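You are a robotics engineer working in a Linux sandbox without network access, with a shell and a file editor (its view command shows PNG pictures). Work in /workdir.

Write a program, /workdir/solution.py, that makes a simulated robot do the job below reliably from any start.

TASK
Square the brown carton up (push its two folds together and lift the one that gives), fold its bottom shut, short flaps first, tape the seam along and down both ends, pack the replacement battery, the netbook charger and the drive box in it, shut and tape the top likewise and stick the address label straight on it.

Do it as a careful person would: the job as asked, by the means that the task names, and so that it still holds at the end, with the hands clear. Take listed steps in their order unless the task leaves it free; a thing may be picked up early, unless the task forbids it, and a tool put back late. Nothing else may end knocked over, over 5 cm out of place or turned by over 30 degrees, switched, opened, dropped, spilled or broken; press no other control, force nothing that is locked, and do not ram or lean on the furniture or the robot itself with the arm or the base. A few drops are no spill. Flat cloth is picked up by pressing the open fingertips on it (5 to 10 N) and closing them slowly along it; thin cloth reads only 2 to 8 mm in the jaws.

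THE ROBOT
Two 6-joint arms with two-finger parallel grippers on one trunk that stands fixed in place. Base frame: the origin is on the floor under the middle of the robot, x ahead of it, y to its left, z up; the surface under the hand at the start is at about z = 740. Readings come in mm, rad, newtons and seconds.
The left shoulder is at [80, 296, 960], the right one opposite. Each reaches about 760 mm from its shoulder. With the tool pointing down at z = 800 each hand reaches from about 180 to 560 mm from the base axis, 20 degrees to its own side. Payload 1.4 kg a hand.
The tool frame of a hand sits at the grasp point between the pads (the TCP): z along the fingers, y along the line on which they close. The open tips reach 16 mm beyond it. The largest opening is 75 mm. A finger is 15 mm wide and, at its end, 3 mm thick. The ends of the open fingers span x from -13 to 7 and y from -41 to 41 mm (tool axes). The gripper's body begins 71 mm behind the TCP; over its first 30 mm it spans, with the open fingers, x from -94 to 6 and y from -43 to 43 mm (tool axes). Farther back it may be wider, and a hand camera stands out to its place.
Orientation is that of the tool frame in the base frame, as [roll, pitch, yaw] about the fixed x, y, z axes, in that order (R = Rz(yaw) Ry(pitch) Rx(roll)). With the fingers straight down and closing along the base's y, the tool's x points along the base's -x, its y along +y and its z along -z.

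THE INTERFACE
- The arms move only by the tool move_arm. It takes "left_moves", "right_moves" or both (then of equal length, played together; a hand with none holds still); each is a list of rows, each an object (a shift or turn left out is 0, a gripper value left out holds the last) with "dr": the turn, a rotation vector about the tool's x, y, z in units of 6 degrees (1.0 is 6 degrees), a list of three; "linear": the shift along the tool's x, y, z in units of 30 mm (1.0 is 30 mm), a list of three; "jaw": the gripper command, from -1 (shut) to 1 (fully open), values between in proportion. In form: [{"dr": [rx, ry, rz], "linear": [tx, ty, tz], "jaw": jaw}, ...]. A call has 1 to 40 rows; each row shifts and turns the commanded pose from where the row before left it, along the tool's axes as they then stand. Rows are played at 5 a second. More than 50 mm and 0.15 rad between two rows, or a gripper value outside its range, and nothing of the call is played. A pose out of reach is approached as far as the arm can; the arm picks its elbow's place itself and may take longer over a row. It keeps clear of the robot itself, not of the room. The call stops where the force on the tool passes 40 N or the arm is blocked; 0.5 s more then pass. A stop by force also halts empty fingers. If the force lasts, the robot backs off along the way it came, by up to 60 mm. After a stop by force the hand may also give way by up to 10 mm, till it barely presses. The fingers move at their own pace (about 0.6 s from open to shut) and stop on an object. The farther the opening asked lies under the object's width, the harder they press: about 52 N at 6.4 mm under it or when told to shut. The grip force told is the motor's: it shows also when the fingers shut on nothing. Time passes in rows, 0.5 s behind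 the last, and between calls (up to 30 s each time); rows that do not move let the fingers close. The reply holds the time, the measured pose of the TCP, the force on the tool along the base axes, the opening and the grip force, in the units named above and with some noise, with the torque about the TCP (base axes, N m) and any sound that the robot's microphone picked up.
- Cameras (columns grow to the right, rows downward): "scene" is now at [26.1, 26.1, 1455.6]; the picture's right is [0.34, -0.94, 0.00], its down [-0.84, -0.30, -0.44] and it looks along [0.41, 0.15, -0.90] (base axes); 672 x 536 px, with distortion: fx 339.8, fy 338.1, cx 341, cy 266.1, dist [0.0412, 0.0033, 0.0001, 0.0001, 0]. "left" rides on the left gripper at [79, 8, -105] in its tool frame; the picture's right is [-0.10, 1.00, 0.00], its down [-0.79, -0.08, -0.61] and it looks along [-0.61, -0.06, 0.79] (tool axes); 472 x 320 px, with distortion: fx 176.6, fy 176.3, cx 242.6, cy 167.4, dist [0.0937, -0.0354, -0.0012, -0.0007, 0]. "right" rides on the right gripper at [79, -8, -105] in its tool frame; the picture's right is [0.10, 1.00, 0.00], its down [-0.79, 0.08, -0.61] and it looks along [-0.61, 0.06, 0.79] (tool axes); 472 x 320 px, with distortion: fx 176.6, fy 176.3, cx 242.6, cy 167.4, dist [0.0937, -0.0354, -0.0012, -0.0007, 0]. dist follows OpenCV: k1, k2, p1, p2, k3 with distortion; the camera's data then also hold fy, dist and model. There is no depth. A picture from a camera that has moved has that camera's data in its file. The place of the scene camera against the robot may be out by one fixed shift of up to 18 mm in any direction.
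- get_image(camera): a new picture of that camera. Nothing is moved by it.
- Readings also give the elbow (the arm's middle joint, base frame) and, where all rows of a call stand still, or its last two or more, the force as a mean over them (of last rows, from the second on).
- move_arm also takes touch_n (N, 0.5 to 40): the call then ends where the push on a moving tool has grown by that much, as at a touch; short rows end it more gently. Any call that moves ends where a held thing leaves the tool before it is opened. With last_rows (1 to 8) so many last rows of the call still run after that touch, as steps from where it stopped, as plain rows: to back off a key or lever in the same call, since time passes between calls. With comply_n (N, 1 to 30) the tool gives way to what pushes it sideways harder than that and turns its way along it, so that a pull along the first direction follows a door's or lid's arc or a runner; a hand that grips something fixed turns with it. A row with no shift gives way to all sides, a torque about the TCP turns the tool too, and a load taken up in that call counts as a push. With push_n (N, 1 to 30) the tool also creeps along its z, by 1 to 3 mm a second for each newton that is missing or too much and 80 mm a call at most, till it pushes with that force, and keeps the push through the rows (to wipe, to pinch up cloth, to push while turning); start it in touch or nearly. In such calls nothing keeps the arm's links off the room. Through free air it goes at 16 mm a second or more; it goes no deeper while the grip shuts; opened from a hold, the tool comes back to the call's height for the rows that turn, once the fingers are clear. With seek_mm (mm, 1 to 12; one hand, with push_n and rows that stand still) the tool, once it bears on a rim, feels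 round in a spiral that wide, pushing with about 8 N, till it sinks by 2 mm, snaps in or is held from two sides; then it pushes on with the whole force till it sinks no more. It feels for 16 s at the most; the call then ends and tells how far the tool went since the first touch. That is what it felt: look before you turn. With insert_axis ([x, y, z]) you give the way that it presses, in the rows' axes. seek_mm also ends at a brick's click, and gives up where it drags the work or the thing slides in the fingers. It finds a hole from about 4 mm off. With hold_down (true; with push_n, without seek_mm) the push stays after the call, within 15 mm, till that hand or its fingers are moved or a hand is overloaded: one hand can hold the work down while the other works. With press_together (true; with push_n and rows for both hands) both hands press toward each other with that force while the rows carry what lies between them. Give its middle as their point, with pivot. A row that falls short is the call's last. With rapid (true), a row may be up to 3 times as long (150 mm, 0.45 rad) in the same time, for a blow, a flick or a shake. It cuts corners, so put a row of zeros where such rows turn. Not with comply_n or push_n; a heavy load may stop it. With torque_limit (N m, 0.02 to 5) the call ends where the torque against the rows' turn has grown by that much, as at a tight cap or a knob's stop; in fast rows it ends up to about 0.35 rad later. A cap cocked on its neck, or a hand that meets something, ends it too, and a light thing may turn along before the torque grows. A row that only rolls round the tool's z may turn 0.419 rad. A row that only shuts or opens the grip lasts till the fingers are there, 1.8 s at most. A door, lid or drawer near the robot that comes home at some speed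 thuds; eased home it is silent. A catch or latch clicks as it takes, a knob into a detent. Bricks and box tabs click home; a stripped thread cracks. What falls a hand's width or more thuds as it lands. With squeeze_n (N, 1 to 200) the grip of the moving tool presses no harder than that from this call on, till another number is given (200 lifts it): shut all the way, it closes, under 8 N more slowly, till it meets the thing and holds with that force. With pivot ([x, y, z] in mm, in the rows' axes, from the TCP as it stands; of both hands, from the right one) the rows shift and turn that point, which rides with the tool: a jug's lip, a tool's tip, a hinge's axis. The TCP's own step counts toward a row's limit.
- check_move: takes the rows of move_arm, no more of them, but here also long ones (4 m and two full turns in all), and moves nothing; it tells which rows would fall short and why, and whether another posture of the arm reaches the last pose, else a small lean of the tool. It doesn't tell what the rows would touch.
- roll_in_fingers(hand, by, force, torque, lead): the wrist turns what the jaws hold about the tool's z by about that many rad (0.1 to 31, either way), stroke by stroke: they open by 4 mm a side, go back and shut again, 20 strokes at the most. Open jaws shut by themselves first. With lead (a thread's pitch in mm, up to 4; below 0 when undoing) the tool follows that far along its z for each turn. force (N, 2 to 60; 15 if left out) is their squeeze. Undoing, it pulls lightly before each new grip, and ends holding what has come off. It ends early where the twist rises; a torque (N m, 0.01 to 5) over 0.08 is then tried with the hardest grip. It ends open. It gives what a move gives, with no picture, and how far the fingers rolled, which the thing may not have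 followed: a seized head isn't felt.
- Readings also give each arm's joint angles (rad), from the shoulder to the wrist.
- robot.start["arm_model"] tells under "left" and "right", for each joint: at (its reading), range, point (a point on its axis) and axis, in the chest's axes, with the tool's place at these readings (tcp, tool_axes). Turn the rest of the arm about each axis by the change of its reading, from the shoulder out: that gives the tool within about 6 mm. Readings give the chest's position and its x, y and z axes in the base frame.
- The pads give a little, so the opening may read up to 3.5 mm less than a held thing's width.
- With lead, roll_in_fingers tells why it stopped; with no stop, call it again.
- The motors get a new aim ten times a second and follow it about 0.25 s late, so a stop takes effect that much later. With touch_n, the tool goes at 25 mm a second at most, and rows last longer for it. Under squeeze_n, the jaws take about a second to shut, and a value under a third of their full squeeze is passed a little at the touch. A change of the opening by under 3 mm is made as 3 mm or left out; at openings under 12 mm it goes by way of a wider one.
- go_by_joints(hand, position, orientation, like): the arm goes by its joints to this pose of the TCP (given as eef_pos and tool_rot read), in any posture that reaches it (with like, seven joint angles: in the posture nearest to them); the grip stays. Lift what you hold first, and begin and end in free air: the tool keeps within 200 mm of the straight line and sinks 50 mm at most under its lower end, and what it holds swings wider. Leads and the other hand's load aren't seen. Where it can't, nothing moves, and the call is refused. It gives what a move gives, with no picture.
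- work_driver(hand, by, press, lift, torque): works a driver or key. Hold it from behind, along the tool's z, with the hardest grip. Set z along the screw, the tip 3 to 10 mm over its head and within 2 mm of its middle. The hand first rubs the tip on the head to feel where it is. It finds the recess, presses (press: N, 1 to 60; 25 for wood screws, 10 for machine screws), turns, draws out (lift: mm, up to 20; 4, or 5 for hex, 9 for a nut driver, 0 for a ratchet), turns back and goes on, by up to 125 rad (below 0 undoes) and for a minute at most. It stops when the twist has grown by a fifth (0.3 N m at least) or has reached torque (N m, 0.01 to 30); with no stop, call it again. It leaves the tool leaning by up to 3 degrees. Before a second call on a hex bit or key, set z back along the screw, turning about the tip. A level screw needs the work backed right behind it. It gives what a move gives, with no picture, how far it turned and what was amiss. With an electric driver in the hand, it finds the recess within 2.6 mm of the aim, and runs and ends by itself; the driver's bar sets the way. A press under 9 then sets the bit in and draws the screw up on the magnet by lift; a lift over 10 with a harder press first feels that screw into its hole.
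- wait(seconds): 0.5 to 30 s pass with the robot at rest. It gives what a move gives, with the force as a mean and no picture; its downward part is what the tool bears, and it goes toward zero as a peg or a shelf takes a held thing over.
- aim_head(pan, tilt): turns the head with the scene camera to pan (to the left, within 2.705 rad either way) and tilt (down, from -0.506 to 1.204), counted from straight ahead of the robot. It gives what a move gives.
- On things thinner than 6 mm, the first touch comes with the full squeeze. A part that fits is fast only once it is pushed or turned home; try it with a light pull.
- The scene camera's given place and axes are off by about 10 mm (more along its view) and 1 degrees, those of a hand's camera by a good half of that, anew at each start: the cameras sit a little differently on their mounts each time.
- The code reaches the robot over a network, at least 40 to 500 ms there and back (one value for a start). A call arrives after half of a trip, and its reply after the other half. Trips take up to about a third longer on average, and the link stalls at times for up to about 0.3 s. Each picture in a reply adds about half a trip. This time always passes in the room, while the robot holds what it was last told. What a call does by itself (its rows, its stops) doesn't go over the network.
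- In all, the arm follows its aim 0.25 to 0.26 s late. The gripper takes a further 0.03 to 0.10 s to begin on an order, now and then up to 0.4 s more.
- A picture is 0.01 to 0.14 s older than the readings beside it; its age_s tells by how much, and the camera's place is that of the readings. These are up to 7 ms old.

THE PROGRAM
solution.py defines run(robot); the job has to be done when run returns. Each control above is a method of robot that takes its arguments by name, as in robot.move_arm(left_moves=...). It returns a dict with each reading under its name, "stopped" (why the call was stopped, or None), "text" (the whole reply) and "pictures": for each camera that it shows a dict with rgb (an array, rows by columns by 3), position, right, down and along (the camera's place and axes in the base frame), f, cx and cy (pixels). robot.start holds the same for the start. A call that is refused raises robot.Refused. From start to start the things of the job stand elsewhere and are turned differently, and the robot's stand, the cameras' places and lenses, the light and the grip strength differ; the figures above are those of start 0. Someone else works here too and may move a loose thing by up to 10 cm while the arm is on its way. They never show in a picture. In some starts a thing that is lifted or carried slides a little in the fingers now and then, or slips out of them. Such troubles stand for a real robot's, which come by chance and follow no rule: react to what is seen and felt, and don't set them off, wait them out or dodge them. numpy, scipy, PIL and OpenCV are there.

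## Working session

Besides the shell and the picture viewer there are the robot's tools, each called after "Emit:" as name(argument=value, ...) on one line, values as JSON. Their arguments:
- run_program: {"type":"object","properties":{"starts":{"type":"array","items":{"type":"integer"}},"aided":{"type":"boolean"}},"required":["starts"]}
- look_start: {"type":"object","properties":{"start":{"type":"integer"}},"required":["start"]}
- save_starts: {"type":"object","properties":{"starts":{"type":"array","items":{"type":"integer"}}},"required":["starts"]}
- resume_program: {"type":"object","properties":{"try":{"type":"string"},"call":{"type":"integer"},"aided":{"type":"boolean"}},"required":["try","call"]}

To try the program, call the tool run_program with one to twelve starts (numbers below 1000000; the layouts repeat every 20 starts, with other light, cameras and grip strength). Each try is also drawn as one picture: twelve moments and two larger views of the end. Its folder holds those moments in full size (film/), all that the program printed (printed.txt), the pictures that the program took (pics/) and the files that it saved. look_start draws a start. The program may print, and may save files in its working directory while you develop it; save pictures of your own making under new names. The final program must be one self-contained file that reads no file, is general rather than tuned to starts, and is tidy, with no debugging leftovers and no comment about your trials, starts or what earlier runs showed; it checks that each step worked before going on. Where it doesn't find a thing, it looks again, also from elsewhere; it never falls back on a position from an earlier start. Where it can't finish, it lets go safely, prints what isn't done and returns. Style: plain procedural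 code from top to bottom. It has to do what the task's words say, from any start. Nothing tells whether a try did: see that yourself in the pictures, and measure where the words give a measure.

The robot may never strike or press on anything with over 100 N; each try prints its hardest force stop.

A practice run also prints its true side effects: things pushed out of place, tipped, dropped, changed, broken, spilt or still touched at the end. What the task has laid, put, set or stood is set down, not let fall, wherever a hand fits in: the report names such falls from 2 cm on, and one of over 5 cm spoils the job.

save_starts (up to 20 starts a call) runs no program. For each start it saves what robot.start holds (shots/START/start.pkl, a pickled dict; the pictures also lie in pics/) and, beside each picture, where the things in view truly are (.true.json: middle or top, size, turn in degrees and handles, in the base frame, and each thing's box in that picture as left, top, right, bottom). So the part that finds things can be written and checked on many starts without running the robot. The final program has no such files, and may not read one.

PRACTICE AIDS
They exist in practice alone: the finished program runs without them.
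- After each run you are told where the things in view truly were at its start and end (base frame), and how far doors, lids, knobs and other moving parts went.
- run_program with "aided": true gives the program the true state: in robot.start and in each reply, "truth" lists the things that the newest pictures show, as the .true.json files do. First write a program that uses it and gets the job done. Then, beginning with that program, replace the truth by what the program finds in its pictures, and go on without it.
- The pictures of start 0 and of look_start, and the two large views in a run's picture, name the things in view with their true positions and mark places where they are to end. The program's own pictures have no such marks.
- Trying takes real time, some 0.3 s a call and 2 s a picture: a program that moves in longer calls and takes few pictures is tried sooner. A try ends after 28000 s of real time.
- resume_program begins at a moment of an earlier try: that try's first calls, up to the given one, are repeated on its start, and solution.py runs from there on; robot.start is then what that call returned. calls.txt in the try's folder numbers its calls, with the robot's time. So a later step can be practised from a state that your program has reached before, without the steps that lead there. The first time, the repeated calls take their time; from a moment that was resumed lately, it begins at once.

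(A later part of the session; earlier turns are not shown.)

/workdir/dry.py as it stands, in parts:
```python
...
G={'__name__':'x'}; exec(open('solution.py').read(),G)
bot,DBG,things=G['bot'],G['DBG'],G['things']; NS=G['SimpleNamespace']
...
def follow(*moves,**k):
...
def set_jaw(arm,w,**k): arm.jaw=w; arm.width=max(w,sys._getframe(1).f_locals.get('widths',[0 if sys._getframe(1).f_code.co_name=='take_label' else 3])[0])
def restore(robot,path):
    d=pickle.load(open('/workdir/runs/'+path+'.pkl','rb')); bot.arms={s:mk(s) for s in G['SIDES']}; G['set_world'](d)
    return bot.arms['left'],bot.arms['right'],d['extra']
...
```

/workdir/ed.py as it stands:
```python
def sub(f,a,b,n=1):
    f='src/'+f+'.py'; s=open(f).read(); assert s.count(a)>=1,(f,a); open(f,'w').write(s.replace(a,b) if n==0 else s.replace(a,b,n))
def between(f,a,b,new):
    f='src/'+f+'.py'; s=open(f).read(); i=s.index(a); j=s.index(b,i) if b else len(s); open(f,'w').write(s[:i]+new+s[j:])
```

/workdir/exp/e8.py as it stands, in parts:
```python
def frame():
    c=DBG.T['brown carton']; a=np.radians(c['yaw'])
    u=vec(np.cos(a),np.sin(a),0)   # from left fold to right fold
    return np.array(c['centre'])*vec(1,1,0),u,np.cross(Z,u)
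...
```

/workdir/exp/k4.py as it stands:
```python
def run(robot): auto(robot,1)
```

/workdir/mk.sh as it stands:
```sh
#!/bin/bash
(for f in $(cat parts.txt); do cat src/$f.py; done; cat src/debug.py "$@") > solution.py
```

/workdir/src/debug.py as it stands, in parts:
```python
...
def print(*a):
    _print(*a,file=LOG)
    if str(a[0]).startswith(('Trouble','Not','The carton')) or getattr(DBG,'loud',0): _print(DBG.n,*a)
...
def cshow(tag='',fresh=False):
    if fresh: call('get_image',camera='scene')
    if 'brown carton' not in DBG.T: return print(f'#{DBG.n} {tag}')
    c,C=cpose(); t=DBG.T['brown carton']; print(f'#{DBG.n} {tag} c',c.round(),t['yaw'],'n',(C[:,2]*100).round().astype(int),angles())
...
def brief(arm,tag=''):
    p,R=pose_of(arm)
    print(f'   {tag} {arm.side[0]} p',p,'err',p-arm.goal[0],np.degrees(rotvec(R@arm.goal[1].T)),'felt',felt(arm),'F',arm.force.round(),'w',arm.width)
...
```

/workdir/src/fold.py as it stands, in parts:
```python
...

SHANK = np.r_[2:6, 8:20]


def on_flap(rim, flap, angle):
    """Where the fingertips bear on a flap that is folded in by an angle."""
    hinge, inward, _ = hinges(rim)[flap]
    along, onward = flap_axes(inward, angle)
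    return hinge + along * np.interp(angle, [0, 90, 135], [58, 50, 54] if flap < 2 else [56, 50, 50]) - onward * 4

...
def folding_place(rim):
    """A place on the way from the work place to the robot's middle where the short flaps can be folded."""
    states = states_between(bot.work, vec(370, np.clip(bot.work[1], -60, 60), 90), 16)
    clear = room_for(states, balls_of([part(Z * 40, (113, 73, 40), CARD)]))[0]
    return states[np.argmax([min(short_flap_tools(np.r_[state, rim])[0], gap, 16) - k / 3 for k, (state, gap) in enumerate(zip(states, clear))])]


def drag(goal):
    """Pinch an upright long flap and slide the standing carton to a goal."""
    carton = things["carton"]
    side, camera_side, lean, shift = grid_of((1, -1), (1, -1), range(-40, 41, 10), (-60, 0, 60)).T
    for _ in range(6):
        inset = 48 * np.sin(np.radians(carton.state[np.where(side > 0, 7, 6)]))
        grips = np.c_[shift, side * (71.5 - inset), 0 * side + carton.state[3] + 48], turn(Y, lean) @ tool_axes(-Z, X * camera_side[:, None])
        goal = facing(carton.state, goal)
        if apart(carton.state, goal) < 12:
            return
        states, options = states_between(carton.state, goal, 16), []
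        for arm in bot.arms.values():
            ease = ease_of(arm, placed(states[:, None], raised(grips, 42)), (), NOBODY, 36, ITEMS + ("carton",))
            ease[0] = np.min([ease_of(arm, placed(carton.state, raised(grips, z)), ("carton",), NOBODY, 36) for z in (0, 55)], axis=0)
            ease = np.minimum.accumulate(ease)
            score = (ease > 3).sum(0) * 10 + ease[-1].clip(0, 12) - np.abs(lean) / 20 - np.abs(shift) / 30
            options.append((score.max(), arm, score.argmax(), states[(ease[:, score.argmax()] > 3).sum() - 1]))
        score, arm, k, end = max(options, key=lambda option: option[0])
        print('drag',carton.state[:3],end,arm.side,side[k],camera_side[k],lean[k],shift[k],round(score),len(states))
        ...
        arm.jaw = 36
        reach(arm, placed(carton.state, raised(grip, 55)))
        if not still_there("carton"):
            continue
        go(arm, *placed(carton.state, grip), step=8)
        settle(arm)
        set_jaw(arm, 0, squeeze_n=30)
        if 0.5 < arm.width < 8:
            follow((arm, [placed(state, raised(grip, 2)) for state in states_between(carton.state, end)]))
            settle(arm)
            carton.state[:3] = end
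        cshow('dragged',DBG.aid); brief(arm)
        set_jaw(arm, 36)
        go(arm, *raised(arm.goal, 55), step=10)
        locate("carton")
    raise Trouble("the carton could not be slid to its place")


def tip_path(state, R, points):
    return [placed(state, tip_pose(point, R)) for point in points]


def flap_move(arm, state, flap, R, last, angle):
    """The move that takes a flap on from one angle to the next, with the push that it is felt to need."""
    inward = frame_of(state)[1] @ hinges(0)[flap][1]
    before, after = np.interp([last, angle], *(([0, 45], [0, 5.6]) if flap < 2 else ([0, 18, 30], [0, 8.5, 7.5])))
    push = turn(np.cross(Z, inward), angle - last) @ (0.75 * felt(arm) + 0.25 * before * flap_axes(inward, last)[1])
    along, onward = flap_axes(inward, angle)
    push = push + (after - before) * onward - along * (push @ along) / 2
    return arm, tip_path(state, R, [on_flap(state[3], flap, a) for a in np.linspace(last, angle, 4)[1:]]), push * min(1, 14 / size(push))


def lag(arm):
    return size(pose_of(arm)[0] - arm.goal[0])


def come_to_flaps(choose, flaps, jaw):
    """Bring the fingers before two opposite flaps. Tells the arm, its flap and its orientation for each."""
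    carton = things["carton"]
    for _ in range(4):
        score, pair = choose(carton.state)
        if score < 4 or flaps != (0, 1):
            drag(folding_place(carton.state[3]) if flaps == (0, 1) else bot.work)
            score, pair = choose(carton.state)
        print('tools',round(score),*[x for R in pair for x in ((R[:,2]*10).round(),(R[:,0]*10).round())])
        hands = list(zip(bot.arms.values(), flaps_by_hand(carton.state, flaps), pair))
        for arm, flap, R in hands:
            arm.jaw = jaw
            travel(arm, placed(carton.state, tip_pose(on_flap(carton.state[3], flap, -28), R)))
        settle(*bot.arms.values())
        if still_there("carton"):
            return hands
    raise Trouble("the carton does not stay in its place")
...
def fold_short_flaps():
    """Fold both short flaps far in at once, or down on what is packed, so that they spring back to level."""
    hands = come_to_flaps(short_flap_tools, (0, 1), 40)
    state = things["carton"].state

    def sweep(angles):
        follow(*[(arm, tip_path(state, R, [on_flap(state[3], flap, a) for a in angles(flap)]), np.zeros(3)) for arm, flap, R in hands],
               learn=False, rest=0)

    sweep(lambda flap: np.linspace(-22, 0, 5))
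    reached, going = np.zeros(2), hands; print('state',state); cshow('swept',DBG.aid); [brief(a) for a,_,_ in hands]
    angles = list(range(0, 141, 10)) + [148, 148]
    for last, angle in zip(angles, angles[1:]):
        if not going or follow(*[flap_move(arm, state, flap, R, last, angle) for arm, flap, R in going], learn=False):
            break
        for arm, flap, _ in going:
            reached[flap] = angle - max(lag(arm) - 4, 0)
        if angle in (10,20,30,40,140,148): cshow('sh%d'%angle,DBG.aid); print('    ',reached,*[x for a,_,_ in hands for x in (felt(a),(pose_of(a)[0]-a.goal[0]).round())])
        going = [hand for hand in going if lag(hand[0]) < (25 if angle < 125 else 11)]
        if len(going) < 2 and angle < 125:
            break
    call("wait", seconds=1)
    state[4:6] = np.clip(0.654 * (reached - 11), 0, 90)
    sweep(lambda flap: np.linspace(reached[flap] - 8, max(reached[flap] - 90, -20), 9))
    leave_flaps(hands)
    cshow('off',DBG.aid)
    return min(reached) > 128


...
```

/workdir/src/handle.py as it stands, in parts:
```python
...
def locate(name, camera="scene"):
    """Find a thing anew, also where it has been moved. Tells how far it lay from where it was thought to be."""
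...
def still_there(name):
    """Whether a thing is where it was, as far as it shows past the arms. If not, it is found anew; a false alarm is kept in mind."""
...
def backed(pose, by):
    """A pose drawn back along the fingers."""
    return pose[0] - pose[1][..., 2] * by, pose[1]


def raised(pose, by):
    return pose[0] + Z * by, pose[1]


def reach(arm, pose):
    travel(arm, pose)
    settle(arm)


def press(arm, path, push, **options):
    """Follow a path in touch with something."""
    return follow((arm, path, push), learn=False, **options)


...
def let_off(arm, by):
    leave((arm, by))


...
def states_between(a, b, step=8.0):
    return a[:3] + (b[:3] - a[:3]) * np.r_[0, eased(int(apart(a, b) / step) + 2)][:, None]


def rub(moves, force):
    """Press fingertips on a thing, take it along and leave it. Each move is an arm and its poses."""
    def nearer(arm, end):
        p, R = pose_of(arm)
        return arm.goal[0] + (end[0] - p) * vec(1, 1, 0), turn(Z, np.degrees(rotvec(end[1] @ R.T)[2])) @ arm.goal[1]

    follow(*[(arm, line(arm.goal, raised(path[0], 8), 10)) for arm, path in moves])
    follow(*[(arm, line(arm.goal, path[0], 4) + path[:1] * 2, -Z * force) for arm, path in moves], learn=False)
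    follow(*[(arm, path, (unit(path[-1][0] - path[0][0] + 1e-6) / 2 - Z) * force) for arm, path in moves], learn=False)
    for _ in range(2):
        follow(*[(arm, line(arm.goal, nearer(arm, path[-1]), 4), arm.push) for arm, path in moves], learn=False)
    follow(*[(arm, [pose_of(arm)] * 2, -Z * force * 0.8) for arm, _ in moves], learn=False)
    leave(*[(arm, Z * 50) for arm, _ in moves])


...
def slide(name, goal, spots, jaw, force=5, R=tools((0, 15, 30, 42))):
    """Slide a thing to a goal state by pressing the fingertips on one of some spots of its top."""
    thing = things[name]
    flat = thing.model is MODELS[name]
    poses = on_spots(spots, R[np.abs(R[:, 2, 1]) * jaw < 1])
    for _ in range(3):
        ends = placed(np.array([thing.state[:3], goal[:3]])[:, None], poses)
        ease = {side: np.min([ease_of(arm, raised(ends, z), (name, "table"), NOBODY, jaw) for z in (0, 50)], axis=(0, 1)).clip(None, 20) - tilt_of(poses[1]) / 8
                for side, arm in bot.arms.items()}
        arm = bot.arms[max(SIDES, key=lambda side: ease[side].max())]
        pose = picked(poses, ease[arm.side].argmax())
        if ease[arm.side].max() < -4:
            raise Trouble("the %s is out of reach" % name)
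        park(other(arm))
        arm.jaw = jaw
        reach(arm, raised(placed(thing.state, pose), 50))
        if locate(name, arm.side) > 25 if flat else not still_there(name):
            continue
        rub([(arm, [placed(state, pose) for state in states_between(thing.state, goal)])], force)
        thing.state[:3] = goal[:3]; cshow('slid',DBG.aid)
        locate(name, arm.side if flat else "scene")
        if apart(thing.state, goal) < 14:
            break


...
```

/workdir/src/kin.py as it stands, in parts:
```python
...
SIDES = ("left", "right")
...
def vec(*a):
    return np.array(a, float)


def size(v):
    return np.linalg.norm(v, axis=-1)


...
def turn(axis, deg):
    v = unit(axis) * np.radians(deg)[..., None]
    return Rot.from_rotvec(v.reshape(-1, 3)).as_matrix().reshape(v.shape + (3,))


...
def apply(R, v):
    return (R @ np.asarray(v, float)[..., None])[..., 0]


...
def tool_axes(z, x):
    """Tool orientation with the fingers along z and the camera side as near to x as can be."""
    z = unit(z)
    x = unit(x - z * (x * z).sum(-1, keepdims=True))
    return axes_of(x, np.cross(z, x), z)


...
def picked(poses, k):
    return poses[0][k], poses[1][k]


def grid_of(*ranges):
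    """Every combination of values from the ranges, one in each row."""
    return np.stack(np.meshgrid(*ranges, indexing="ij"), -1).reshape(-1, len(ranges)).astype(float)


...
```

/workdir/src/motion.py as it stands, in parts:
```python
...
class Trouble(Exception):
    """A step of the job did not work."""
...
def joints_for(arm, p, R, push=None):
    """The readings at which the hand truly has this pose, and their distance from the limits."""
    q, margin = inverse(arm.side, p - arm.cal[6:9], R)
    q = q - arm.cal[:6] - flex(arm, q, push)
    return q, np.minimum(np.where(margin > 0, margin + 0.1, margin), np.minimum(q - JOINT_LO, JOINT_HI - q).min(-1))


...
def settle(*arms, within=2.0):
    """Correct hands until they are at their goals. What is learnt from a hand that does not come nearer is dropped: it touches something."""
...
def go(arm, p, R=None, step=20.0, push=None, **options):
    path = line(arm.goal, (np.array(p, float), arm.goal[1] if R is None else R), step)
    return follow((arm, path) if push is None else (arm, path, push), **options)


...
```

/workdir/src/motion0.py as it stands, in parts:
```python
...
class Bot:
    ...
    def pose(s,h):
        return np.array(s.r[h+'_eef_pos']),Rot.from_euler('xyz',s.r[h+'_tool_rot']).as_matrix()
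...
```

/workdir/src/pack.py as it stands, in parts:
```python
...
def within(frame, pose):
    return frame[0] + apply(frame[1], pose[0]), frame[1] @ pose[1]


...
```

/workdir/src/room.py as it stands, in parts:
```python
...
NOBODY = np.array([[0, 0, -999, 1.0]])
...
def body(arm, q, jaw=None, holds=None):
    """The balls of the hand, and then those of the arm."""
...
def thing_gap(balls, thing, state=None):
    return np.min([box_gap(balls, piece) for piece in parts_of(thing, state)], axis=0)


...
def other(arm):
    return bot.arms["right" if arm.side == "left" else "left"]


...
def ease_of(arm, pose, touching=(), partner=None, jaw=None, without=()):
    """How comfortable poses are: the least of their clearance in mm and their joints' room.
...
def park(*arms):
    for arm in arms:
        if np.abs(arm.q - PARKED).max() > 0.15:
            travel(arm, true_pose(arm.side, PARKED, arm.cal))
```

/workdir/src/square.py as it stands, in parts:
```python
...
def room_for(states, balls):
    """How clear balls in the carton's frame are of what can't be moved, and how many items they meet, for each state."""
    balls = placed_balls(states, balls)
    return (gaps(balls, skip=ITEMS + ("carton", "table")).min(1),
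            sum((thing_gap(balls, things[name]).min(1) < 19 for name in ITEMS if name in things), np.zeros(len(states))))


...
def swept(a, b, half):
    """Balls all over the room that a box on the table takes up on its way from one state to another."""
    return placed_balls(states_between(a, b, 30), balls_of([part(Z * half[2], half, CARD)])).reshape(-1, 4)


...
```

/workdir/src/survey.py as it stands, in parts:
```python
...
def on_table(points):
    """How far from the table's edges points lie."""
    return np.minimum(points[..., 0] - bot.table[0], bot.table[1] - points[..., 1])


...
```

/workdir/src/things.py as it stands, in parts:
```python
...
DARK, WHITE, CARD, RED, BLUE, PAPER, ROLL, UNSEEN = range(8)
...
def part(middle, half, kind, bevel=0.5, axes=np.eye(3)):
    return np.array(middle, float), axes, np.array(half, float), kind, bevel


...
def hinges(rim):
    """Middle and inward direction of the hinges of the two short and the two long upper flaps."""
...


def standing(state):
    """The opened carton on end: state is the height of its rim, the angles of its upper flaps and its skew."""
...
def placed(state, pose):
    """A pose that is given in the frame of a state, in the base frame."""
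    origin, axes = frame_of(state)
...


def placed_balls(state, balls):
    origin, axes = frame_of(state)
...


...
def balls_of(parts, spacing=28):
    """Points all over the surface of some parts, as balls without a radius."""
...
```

```bash
cd /workdir && ctx(){ grep -v 'fit \(leaf\|gun\|drive\|charg\|batt\|feed\)\|heard: rip\|centre' runs/090_start$1/log.txt | grep -B$3 -A$4 -m1 "$2" | cut -c1-165; echo ---; }; ctx 40 'no free way' 7 5; ctx 45 'no free way' 7 5; ctx 51 'no room' 6 3;  grep '^move\|^pack\|^fetch' runs/090_start51/log.txt | cut -c1-120; grep -h '^rips' runs/090_start*/log.txt | tr '\n' ' '; cat src/pack.py
```

```text
   s1 l p [382.2  73.2 775. ] err [ 5.5 -2.4  5.1] [-0.5 -1.6 -0.1] felt [-0.7 -0.6 -1.4] F [-1.  1.  5.] w 0.0
   s2 l p [417.1  65.9 775.8] err [ 8.4 -1.5  2.5] [-0.7 -1.8  0.4] felt [0.7 0.3 0.6] F [ 5. -2. -3.] w 0.0
#613 out c [404.  81. 787.] 78.0 n [  0   0 100] btf:-3 lw:87
   true in carton [-1.5 59.1 16. ] -357.6404171365661 0
pack charger [-58. -13.] left [np.float64(7.0), np.float64(9.0), np.float64(7.0), np.float64(-514.0)]
take charger left 39.8
   fit carton scene 0.63 0.62 0.64 [399.5  80.3 257.5  94.    0.   -4.5   0.4  -5.6  -3.3]
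Trouble: the left arm finds no free way
   in hand charger ('left',) [0.9] [-1.8  0.   1.9  0.1 -2.  -0.1]
#634  charger true [361.0, 449.0, 754.0] 3.0 0 mine [359.  457.  184.1]
pack charger [-58. -13.] left [np.float64(7.0), np.float64(9.0), np.float64(7.0), np.float64(-512.0)]
take charger left 39.8
   fit carton scene 0.63 0.63 0.63 0.64 [398.9  80.4 257.5  94.   -0.1  -4.5  -0.9  -7.2  -4.2]
---
   s0 l p [372.9  68.9 801.2] err [ 0.1 -1.6 -0.1] [ 0.1 -0.2 -0.1] felt [-0.  0.  0.] F [-3.  3.  0.] w 0.0
   s1 l p [373.7  69.4 773.7] err [ 0.9 -1.1  2.4] [-0.4 -0.3 -0.4] felt [ 0.  -0.2 -1. ] F [-1.  0.  3.] w 0.0
   s2 l p [413.6  56.9 780.1] err [ 8.1 -4.1  4.9] [-1.6 -1.5  0.8] felt [ 1.   0.5 -0.2] F [ 5. -3. -3.] w 0.0
#586 out c [390.  72. 787.] 78.0 n [  0   0 100] lw:87
   true in carton [ 1.6 48.9 16. ] -355.78070278433813 0
pack charger [-58. -13.] left [np.float64(9.0), np.float64(9.0), np.float64(9.0), np.float64(-441.0)]
take charger left 39.6
Trouble: the left arm finds no free way
   in hand charger ('left',) [1.] [ 1.5 -0.2 -0.8 -0.1 -1.3 -0.1]
#614  charger true [551.0, 329.0, 754.0] 93.0 0 mine [562.2 337.1  92.8]
pack charger [-58. -13.] left [np.float64(6.0), np.float64(9.0), np.float64(6.0), np.float64(-446.0)]
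take charger left 39.6
   in hand charger ('left',) [1.] [ 1.   0.  -1.7 -0.  -4.3 -0. ]
---
#659 slid c [434. 152. 856.] -3.0 n [   0    0 -100] lw:87
fetch battery [592.5 201.5  96.6]
#676 slid c [434. 152. 856.] -3.0 n [   0    0 -100] lw:87
fetch battery [604.5 200.  104.6]
#690 slid c [434. 152. 856.] -3.0 n [   0    0 -100] lw:87
move battery -178 left [635. 183. 108.] [592. -27.  93.] 45.0 ()
Trouble: no room for the battery
   fit carton scene 0.46 0.48 0.48 [436.9 159.7 176.3]
tipping [436.9 159.7 176.3] score 12 way 0 tools 28
   fit carton scene 0.54 0.53 0.54 [433.9 159.5 175.5]
---
move battery -4 left [399. 271.  96.] [592. 189.  96.] 15.0 ('charger', 'drive box')
move drive box -21 left [542. 196. 164.] [492. 213.  89.] 15.0 ()
move battery -2 left [399. 271.  96.] [592. 189.  96.] 15.0 ()
move charger 0 right [451.  63. 150.] [ 292. -219.   90.] 15.0 ('drive box',)
move drive box -17 left [491. 214.  89.] [467. 213.  89.] 0.0 ()
move drive box -12 left [491. 214.  89.] [ 417. -267.  119.] 45.0 ()
move drive box -12 left [426. 218.  95.] [ 392. -267.   95.] 45.0 ()
fetch battery [594.4 192.1  96.3]
fetch battery [592.5 201.5  96.6]
fetch battery [604.5 200.  104.6]
move battery -178 left [635. 183. 108.] [592. -27.  93.] 45.0 ()
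pack battery [-0. 32.] left [np.float64(7.0), np.float64(-51.0), np.float64(-129.0), np.float64(-505.0)]
move battery 6 left [635. 183. 108.] [592. 189.  93.] 45.0 ('charger', 'drive box')
pack battery [-0. 32.] left [np.float64(7.0), np.float64(-51.0), np.float64(7.0), np.float64(-417.0)]
pack charger [-58. -13.] left [np.float64(9.0), np.float64(9.0), np.float64(9.0), np.float64(9.0)]
pack drive box [ 50. -18.] right [np.float64(6.0), np.float64(-90.0), np.float64(-222.0), np.float64(-90.0)]
move drive box 12 right [ 388. -287.   91.] [ 367. -219.  106.] 0.0 ()
move drive box 12 right [ 392. -264.   95.] [ 367. -219.  110.] 0.0 ()
pack drive box [ 50. -18.] left [np.float64(6.0), np.float64(-90.0), np.float64(5.0), np.float64(-90.0)]
rips [ 2. 10.  3.] rips [2. 9. 3.] rips [ 2. 11.  3.] rips [ 2. 10.  3.] rips [2. 9. 3.] rips [3. 8. 3.] rips [ 2. 10.  2.] rips [2. 8. 3.] rips [ 2. 11.  3.] rips [ 3. 10.  3.] rips [ 2. 10.  1.] rips [ 4. 19.  4.] rips [ 2. 11.  3.] 
# ---------------------------------------------------------------- packing
# All three items lie on the carton's floor, where the short flaps can be folded down over them.

SLOTS = {"battery": vec(0, 32), "charger": vec(58, -13), "drive box": vec(-50, -18)}
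FLOOR = 7.5


def within(frame, pose):
    return frame[0] + apply(frame[1], pose[0]), frame[1] @ pose[1]


def laying(name, slot):
    """Ways to lay an item in a slot of the carton, leaning away from the wall: the grips, the item's poses, the hand's clearance and their costs."""
    half = MODELS[name][0][2]
    grips = item_grips(name, range(-30, 31, 6), range(-21, 22, 7) if name == "battery" else range(-27, 28, 9))
    k, about_turn, lean = grid_of(range(len(grips[0])), (0, 180), (15,) if name == "battery" else range(0, 26, 5)).astype(int).T
    grips = picked(grips, k)
    laid = np.r_[slot, FLOOR] + Z * half[1] * np.sin(np.radians(lean))[:, None], turn(X, lean * np.sign(slot[1])) @ turn(Z, about_turn)
    balls = balls_at(within(laid, grips), hand_balls(2 * half[1] + 8)[SHANK])
    gap = ((vec(110, 70) - np.abs(balls[..., :2])).min(-1) - balls[..., 3] + 7 * (SHANK < 12)).min(1)
    cost = np.abs(grips[0][:, 0] + 8 * grips[1][:, 0, 2]) / 20 + lean / 20
    keep = gap > 4
    return picked(grips, keep), picked(laid, keep), gap[keep], cost[keep]


def entering(arm, state, name, laid, grip):
    """The hand high over the carton, where it leans to its shoulder to reach, then inside it over the slot, then at the slot."""
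    outward = unit((state[..., :3] - vec(80, 296 if arm.side == "left" else -296, 0)) * vec(1, 1, 0))
    origin, axes = placed(state, (laid[0] * vec(0.5, 0.5, 0), laid[1]))
    axes = turn(np.cross(outward, Z), 18.0) @ axes
    over = origin + Z * (182 + np.abs(axes[..., 2, :]) @ (MODELS[name][0][2] * vec(1, 1, 0)))[..., None], axes
    inside = laid[0] * vec(1, 0.7, 1) + Z * 60, laid[1]
    return [within(pose, grip) for pose in (over, placed(state, inside), placed(state, laid))]


def packing_score(arm, states, name, way):
    """How well each way does for each state of the carton. The wrist too must pass between the flaps."""
    grips, laid, gap, cost = way
    poses = entering(arm, states[:, None], name, laid, grips)
    ease = np.min([ease_of(arm, pose, (), NOBODY, 60, ITEMS + ("carton",)) for pose in poses], axis=0)
    wrist = body(arm, joints_for(arm, *poses[-1])[0], holds=())[..., 20:24, :]
    origin, axes = frame_of(states[:, None])
    wrist[..., :3] = (wrist[..., :3] - origin[..., None, :]) @ axes
    inside = (vec(110, 70) - np.abs(wrist[..., :2])).min(-1)
    wrist_gap = (corner_gap(inside, wrist[..., 2] - 164) - wrist[..., 3]).min(-1) + 6
    return np.minimum(np.minimum(ease + 4, 14), np.minimum(gap, wrist_gap)) - cost


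def packing_plan(states):
    """For each state of the carton, how well the left hand can pack it, and how the slots are then mirrored."""
    mirrors = grid_of((1, -1), (1, -1))
    scores = np.array([np.min([packing_score(bot.arms["left"], states, name, laying(name, slot * mirror)).max(1) for name, slot in SLOTS.items()], axis=0)
                       for mirror in mirrors])
    return scores.max(0), mirrors[scores.argmax(0)]


def packing_place():
    """Where the upright carton can be packed and its short flaps folded."""
    states = grid_of(range(320, 401, 20), range(0, 121, 20), np.arange(30, 83, 7.5))
    footprint = balls_of([part(Z * 40, (113, 73, 40), CARD)])
    clear, in_way = room_for(states, footprint)
    ease = np.min([3 * packing_plan(states + shift)[0] for shift in (vec(0, 5, -3), vec(5, -5, 3))] + [
        folding_ease(states, 94), clear - 15, on_table(placed_balls(states, footprint)).min(1)], axis=0)
    return states[np.argmax(np.minimum(ease, 15) - 3 * in_way - apart(states, facing(states, bot.work)) / 40)]


def packing_grips(state):
    """For each item, the grips by which the left hand can best pack it."""
    mirror, grips = packing_plan(state[None])[1][0], {}
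    for name, slot in SLOTS.items():
        way = laying(name, slot * mirror)
        grips[name] = picked(way[0], np.argsort(-packing_score(bot.arms["left"], state[None], name, way)[0])[:10])
    return grips


def snug(arm, pose, way):
    """Push the battery that the hand has just laid against the wall, with shut fingers that swing about the wrist."""
    wrist = pose[0] + pose[1] @ vec(-44, 0, -167)
    start, end = [(wrist + swing @ (pose[0] - wrist) + Z * 3, swing @ pose[1]) for swing in turn(np.cross(Z, way), vec(15, 2.5))]
    set_jaw(arm, 0)
    go(arm, *raised(start, 30), step=6)
    settle(arm); brief(arm,'s0')
    go(arm, *start, step=6, learn=False); brief(arm,'s1')
    press(arm, line(start, end, 4) + [end] * 2, way * 2); brief(arm,'s2')
    press(arm, line(end, raised(start, 25), 6), np.zeros(3))


def pack_item(name, slot):
    """Put an item in its slot. Tells whether it is there."""
    carton, way = things["carton"], laying(name, slot)
    scores = {side: packing_score(arm, carton.state[None, :3], name, way)[0] for side, arm in bot.arms.items()}
    reachable = {side: scores[side] + np.minimum(grip_ease(arm, name, things[name].state[None], way[0])[0] - 6, 0) * 2 for side, arm in bot.arms.items()}
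    arm = bot.arms[max(SIDES, key=lambda side: reachable[side].max())]
    print('pack',name,slot,arm.side,[v.max().round() for v in (*scores.values(),*reachable.values())])
    enough = min(scores["left"].max() - 1.5, 6)
    if reachable[arm.side].max() < enough:
        move_item(name, swept(carton.state, carton.state, (130, 100, 30)), picked(way[0], scores["left"] > enough), items_after(name))
        return False
    grip, laid = (picked(poses, reachable[arm.side].argmax()) for poses in way[:2])
    park(other(arm))
    if not take_item(arm, name, grip):
        return False
    go(arm, *raised(arm.goal, 45), step=10)
    locate("carton")
    reach(arm, entering(arm, carton.state[:3], name, laid, grip)[0])
    grip = grip_seen(arm, name, grip, (arm.side,))
    above, inside, end = entering(arm, carton.state[:3], name, laid, grip)
    go(arm, *above, step=8)
    go(arm, *inside, step=9)
    settle(arm)
    axes = frame_of(carton.state)[1]
    for _ in range(3):
        go(arm, *raised(end, 26), step=6)
        settle(arm)
        go(arm, *raised(end, 2), step=6, learn=False)
        brief(arm); nearest(arm)
        if lag(arm) < 9:
            break
        end = end[0] + 4 * axes[:, :2] @ np.sign(slot), end[1]
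    set_down(arm, end, 2 * MODELS[name][0][2][1] + 11)
    go(arm, *backed(end, 34), step=5, learn=False)
    settle(arm, within=4)
    if name == "battery":
        snug(arm, end, axes[:, 1] * np.sign(slot[1]))
    go(arm, *inside, step=8)
    go(arm, *above, step=12)
    laidshow(arm,name)
    return True


def pack():
    carton = things["carton"]
    if packing_plan(carton.state[None, :3])[0][0] < 4:
        drag(packing_place())
    mirror = packing_plan(carton.state[None, :3])[1][0]
    for name, slot in SLOTS.items():
        if name in things and not any(pack_item(name, slot * mirror) for _ in range(5)):
            raise Trouble("the %s could not be packed" % name)
```

```bash
cd /workdir && cat src/tip.py; grep -n "slide(\|swept(\|within(" src/label.py src/survey.py src/vision.py; grep -n "def on_table" -A6 src/*.py
```

```text
# ---------------------------------------------------------------- tipping the carton on its side
# It tips toward +y of its frame. One hand pushes high up; the other first blocks its foot and then lets it down its fingers.


def tipped(angle, y, z):
    """A point of the carton, measured from the edge on which it turns, when it has tipped by an angle."""
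    return Y * HALF[1] + turn(-X, angle) @ vec(0, y, z)


def pushing(angle):
    return tipped(angle, -2 * HALF[1] - 3, 142)


def catching(angle):
    return tipped(angle, np.interp(angle, [0, 18, 24, 36, 50], [6, 6, 11, 22, 4]), np.interp(angle, [18, 34, 50], [24, 120, 134]))


def tipped_carton(angle):
    return [part(tipped(angle, -HALF[1], 82), (113, 73, 82), CARD, axes=turn(-X, angle))]


def tipping_arms(state):
    """The arm that pushes and the one that catches."""
    return list(bot.arms.values())[::-1 if frame_of(state)[1][1, 1] > 0 else 1]


def tipping_tools(state):
    pusher, catcher = tipping_arms(state)
    pushes = [(tipped_carton(angle), pushing(angle)) for angle in (0, 18, 42, 42, 42)]
    catches = [(tipped_carton(angle), point) for angle, point in (
        (0, catching(0)), (18, catching(18)), (40, catching(50)), (0, catching(85)), (0, catching(85) + Y * 55))]
    return best_pair(ranked_tools(pusher, state, pushes, Y - Z), ranked_tools(catcher, state, catches, -Y - Z * 0.7, tools((45, 52, 60), 15)))


def tipping_space():
    return balls_of([part((0, 82, 30), (113, 155, 30), CARD), part((0, 290, 15), (45, 55, 15), CARD)], 40)


def on_its_side(state):
    return state[..., :3] + frame_of(state)[1][..., 1] * (HALF[1] + FLAP + HALF[2])


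def tipping_place(now):
    """A state near the carton's from which it can be tipped, and then taken by its flap."""
    states = now[:3] + np.vstack([grid_of(range(-160, 41, 20), range(-180, 181, 20), np.arange(-30, 31, 10) + half) for half in (0, 180)])
    cost = apart(states, facing(states, now)) / 25 + 4 * (apart(states, facing(states, now)) > 1)
    clear, in_way = room_for(states, tipping_space())
    ease = np.min([clear - 8, room_for((states + facing(states, now)) / 2, balls_of([part(Z * 30, (113, 73, 30), CARD)], 60))[0],
                   on_table(placed_balls(states, balls_of([part(Y * 82, (113, 155, 1), CARD)], 400))).min(1) - 8], axis=0)
    states, cost, ease, in_way = (a[ease > 0] for a in (states, cost, ease, in_way))
    fork = [least_ease(arm, on_its_side(states), fork_poses(side, 94)[::3], 58) for arm in bot.arms.values() for side in (1, -1)]
    score = np.minimum(np.minimum(ease, np.max(fork, axis=0) - 5), 15) - cost - 3 * in_way
    best = np.argsort(-score)[:14]
    k=best[np.argmax([score[k] + min(tipping_tools(states[k])[0], 14) for k in best])]; print('tipping',states[k],'score %.0f way %d tools %.0f'%(score[k],in_way[k],tipping_tools(states[k])[0]))
    return states[best[np.argmax([score[k] + min(tipping_tools(states[k])[0], 14) for k in best])]]


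def tip_over():
    """Slide the upturned carton to where there is room, and lay it on its side."""
    carton = things["carton"]
    if carton.model is lying:
        return
    for trial in range(5):
        state = tipping_place(carton.state)
        goal = facing(carton.state, state)
        if apart(goal, carton.state) > 1 and trial < 3:
            clear(np.vstack([swept(carton.state, goal, (113, 73, 30)), placed_balls(state, tipping_space())]))
            trailing = 25 * unit(carton.state[:2] - goal[:2] + 1e-6) @ frame_of(goal)[1][:2, :2]
            slide("carton", goal, [vec(*trailing, 164)], 75, 4)
            continue
        state = facing(state, carton.state)
        clear(placed_balls(state, tipping_space()))
        hands = list(zip(tipping_arms(state), tipping_tools(state)[1], (pushing, catching)))
        for (arm, R, point), off in zip(hands, (-22, 22)):
            arm.jaw = 0
            reach(arm, placed(state, tip_pose(point(0) + Y * off, R)))
        if still_there("carton"):
            break
    else:
        raise Trouble("the carton does not stay in its place")
    (pusher, pusher_R, _), (catcher, catcher_R, _) = hands
    checkpoint('t'); print([(R[:,2].round(1),R[:,0].round(1)) for _,R,_ in hands])
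    go(catcher, *tip_path(state, catcher_R, [catching(0)])[0], step=6)
    go(pusher, *tip_path(state, pusher_R, [pushing(0) - Y * 5])[0], step=6)
    settle(pusher, catcher)
    for a, b in ((0, 18), (18, 34), (34, 43)):
        angles = np.arange(a, b, 1.5) + 1.5
        follow((pusher, tip_path(state, pusher_R, map(pushing, angles))),
               (catcher, tip_path(state, catcher_R, map(catching, np.interp(angles, [0, 30, 40], [0, 30, 50])))), learn=False)
        cshow('tip%d'%b,DBG.aid); brief(pusher); brief(catcher)
    follow((catcher, tip_path(state, catcher_R, map(catching, np.arange(52, 86, 2.5)))), learn=False)
    cshow('low',DBG.aid); brief(catcher)
    follow((catcher, tip_path(state, catcher_R, [catching(85) * vec(1, 1, 0) + vec(0, y, 6) for y in range(4, 61, 4)])), learn=False)
    cshow('out',DBG.aid); brief(catcher)
    new_thing("carton", *on_its_side(state), 94, 0, 0, 0, 0, 0, model=lying)
    follow(*[(arm, line(arm.goal, raised(backed(arm.goal, 30), 30))) for arm in (pusher, catcher)])
    if not has_changed(carton):
        raise Trouble("the carton did not tip over")
src/label.py:150:            slide("carton", facing(things["carton"].state, bot.work), [Z * 97], 75, 10)
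src/survey.py:122:def on_table(points):
src/survey.py-123-    """How far from the table's edges points lie."""
src/survey.py-124-    return np.minimum(points[..., 0] - bot.table[0], bot.table[1] - points[..., 1])
src/survey.py-125-
src/survey.py-126-
src/survey.py-127-def survey():
src/survey.py-128-    new_thing("all", 0, 0, 0, model=[part((450, 0, 0), (400, 700, 85), UNSEEN), part((800, 150, 133), (190, 300, 133), UNSEEN)])
```

```bash
cd /workdir && cat > tmp/e.py <<'EOF'
from ed import *
# within -> handle
sub('pack','''def within(frame, pose):
    return frame[0] + apply(frame[1], pose[0]), frame[1] @ pose[1]


''','')
sub('handle','''def raised(pose, by):''','''def within(frame, pose):
    return frame[0] + apply(frame[1], pose[0]), frame[1] @ pose[1]


def raised(pose, by):''')
sub('handle','''def rub(moves, force):''','''def way_round(a, b, step=8.0):
    """States along which the standing carton is slid from one to another, on a curve that clears what stays in its place."""
    footprint = balls_of([part(Z * 50, (113, 73, 25), CARD)], 20)
    straight, bulges = states_between(a, b, step), grid_of(range(-90, 31, 30), range(-60, 61, 30), (0,))
    if room_for(straight, footprint)[0].min() > 22:
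        return straight
    ways = straight + bulges[:, None] * np.sin(np.linspace(0, np.pi, len(straight)))[:, None]
    return max(ways, key=lambda way: min(room_for(way[1:-1], footprint)[0].min(), on_table(way).min() - 50, 22) - size(way - straight).max() / 20)


def rub(moves, force):''')
sub('handle','''        rub([(arm, [placed(state, pose) for state in states_between(thing.state, goal)])], force)''',
'''        way = states_between if flat or thing.model is lying else way_round
        rub([(arm, [placed(state, pose) for state in way(thing.state, goal)])], force)''')
sub('square','''placed_balls(states_between(a, b, 30), balls_of''','''placed_balls(way_round(a, b, 16), balls_of''')
sub('square','''"""Balls all over the room that a box on the table takes up on its way from one state to another."""''','''"""Balls all over a box round the standing carton, on its way from one state to another."""''')
sub('fold','''        states, options = states_between(carton.state, goal, 16), []''','''        states, options = way_round(carton.state, goal, 16), []''')
sub('fold','''            follow((arm, [placed(state, raised(grip, 2)) for state in states_between(carton.state, end)]))
            settle(arm)
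            carton.state[:3] = end''','''            follow((arm, [placed(state, raised(grip, 2)) for state in way_round(carton.state, end)]), learn=False)
            if lag(arm) < 15:
                settle(arm)
            carton.state[:3] = end''')
sub('fold','''        set_jaw(arm, 36)
        go(arm, *raised(arm.goal, 55), step=10)
        locate("carton")
    raise Trouble("the carton could not be slid to its place")
''','''        set_jaw(arm, 36)
        let_off(arm, Z * 55)
        locate("carton")
    raise Trouble("the carton could not be slid to its place")


def pinch_ease(arm, state, flap, grips):
    """How well each grip bends a short flap in and leaves it again."""
    hinge, inward, _ = hinges(state[3])[flap]
    others = SimpleNamespace(state=state, model=[piece for k, piece in enumerate(standing(state[3:])) if k // 3 != flap])
    ease = []
    for angle, drawn in ((0, 50), (0, 0), (30, 0), (30, 50), (BROKEN, 0)):
        poses = placed(state, within((hinge, turn(np.cross(Z, inward), angle)), backed(grips, drawn)))
        ease += [ease_of(arm, poses, (), NOBODY, 36, ("carton",)), thing_gap(body(arm, joints_for(arm, *poses)[0], 36), others).min(-1) + 4]
    return np.min(ease, axis=0)


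def break_flap(flap):
    """Pinch a short flap and bend it in between the long ones. Until that is done the open carton shears away from any push."""
    carton = things["carton"]
    camera_side, lean, shift = grid_of((1, -1), range(-45, 46, 15), range(-40, 41, 20)).T
    grips = np.c_[0 * shift, shift, 0 * shift + 50], turn(X, lean) @ tool_axes(-Z, Y * camera_side[:, None])
    scores = {side: pinch_ease(arm, carton.state, flap, grips).clip(None, 18) - np.abs(lean) / 15 - np.abs(shift) / 20 for side, arm in bot.arms.items()}
    arm = bot.arms[max(SIDES, key=lambda side: scores[side].max())]
    k = scores[arm.side].argmax(); print('break',flap,arm.side,[s.max().round() for s in scores.values()],camera_side[k],lean[k],shift[k])
    if scores[arm.side].max() < -2:
        return drag(folding_place(carton.state[3]))
    hinge, inward, _ = hinges(carton.state[3])[flap]
    rest = sprung_back(BROKEN)
    poses = [placed(carton.state, within((hinge, turn(np.cross(Z, inward), angle)), picked(grips, k)))
             for angle in np.r_[np.linspace(carton.state[4 + flap], BROKEN, 18), np.linspace(BROKEN, rest, 8)]]
    park(other(arm))
    arm.jaw = 36
    reach(arm, backed(poses[0], 50))
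    if not still_there("carton"):
        return
    go(arm, *poses[0], step=8, learn=False)
    set_jaw(arm, 0, squeeze_n=40); cshow('pinched',DBG.aid); brief(arm)
    if 0.5 < arm.width < 8:
        press(arm, poses[:18], -Z * 3); cshow('bent',DBG.aid); brief(arm)
        press(arm, poses[18:], np.zeros(3))
        carton.state[4 + flap] = rest
    set_jaw(arm, 36)
    go(arm, *backed(arm.goal, 50), step=10, learn=False); cshow('broken',DBG.aid)
    locate("carton")
''')
sub('fold','''SHANK = np.r_[2:6, 8:20]
''','''SHANK = np.r_[2:6, 8:20]
BROKEN = 57         # how far a short flap is bent at first


def sprung_back(angle):
    """Where a flap comes to rest after it has been folded to an angle."""
    return np.clip(0.654 * (angle - 11), 0, 90)
''')
sub('fold','''    state[4:6] = np.clip(0.654 * (reached - 11), 0, 90)''','''    state[4:6] = np.maximum(state[4:6], sprung_back(reached))''')
sub('fold','''(([0, 45], [0, 5.6]) if flap < 2''','''(([state[4 + flap], 45 + max(state[4 + flap], 0) * 0.6], [0, 5.6]) if flap < 2''')
sub('fold','''    hands = come_to_flaps(short_flap_tools, (0, 1), 40)
    state = things["carton"].state
''','''    carton = things["carton"]
    for flap in (0, 1) * 3:
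        if carton.state[3] > 120 and carton.state[4 + flap] < 14:
            break_flap(flap)
    hands = come_to_flaps(short_flap_tools, (0, 1), 40)
    state = carton.state
    first = int(np.clip(min(state[4:6]), 0, 80) // 10 * 10)
''')
sub('fold','''np.linspace(-22, 0, 5))''','''np.linspace(-22, first, 5 + first // 6))''')
sub('fold','''list(range(0, 141, 10))''','''list(range(first, 141, 10))''')
sub('fold',"if angle in (10,20,30,40,140,148)","if angle in (30,50,140,148)")
EOF
PYTHONPATH=. python tmp/e.py; ./mk.sh exp/k4.py; cat > t73.py <<'EOF'
import sys,pickle,glob,numpy as np,time
exec(open('dry.py').read().split("DBG.dry=1")[0])
globals().update({k:v for k,v in G.items() if k not in('print','__name__')})
for s in range(40,52):
    restore(None,f'090_start{s}/ck_4'); carton=things['carton']
    camera_side, lean, shift = grid_of((1, -1), range(-45, 46, 15), range(-40, 41, 20)).T
    grips = np.c_[0 * shift, shift, 0 * shift + 50], turn(X, lean) @ tool_axes(-Z, Y * camera_side[:, None])
    out=[]
    for flap in (0,1):
        for side,arm in bot.arms.items():
            e=pinch_ease(arm,carton.state,flap,grips); sc=e.clip(None,18)-abs(lean)/15-abs(shift)/20; k=sc.argmax(); out.append(f'{flap}{side[0]}:{e[k]:.0f}({camera_side[k]:.0f},{lean[k]:.0f},{shift[k]:.0f})')
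    print(s,carton.state[:3].round(),*out)
restore(None,'090_start42/ck_5'); t=time.time(); w=way_round(vec(379.7,-67.7,-92.1),vec(440,0,-25),16); print(time.time()-t,np.c_[w,room_for(w,balls_of([part(Z * 50, (113, 73, 25), CARD)], 20))[0]].round().tolist())
EOF
python t73.py
```

```text
40 [399. 112. -90.] 0l:4(-1,30,0) 0r:-60(1,45,-40) 1l:12(-1,15,-20) 1r:-65(1,45,-20)
41 [403. 139. -90.] 0l:6(-1,30,0) 0r:-87(1,45,-40) 1l:11(-1,15,-20) 1r:-86(1,45,0)
42 [380. -69. -94.] 0l:-3(-1,45,20) 0r:7(-1,30,0) 1l:-7(1,45,-40) 1r:-2(-1,45,20)
43 [ 345. -132.  -89.] 0l:-80(1,45,40) 0r:12(-1,15,-20) 1l:-81(1,45,0) 1r:2(-1,30,20)
44 [357. -53. -73.] 0l:-88(1,45,40) 0r:11(-1,15,-20) 1l:-74(1,45,40) 1r:6(-1,30,0)
45 [316. -95. -73.] 0l:-109(1,45,40) 0r:11(-1,15,-20) 1l:-102(1,45,40) 1r:6(-1,30,0)
46 [363. -32. -74.] 0l:-72(1,45,40) 0r:11(-1,15,-20) 1l:-55(1,45,40) 1r:7(-1,30,0)
47 [361. -48. -75.] 0l:-78(1,45,40) 0r:12(-1,15,-20) 1l:-66(1,45,40) 1r:10(-1,30,0)
48 [ 361.   81. -106.] 0l:5(-1,30,0) 0r:-95(1,45,40) 1l:11(-1,15,-20) 1r:-102(1,45,40)
49 [380. -31. -76.] 0l:-69(1,45,40) 0r:11(-1,15,-20) 1l:-53(1,45,20) 1r:8(-1,30,0)
50 [315. 135. -89.] 0l:-3(-1,30,20) 0r:-85(1,45,0) 1l:13(-1,15,-20) 1r:-84(1,45,40)
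51 [ 424. -122.  -90.] 0l:-70(1,45,-20) 0r:12(-1,15,-20) 1l:-78(1,45,-40) 1r:10(-1,30,0)
0.04578590393066406 [[380.0, -68.0, -92.0, 7.0], [365.0, -55.0, -88.0, 26.0], [353.0, -40.0, -83.0, 34.0], [346.0, -27.0, -75.0, 49.0], [345.0, -14.0, -67.0, 70.0], [350.0, -4.0, -59.0, 66.0], [361.0, 3.0, -50.0, 69.0], [376.0, 7.0, -42.0, 68.0], [396.0, 8.0, -35.0, 49.0], [418.0, 5.0, -29.0, 41.0], [440.0, 0.0, -25.0, 30.0]]
```

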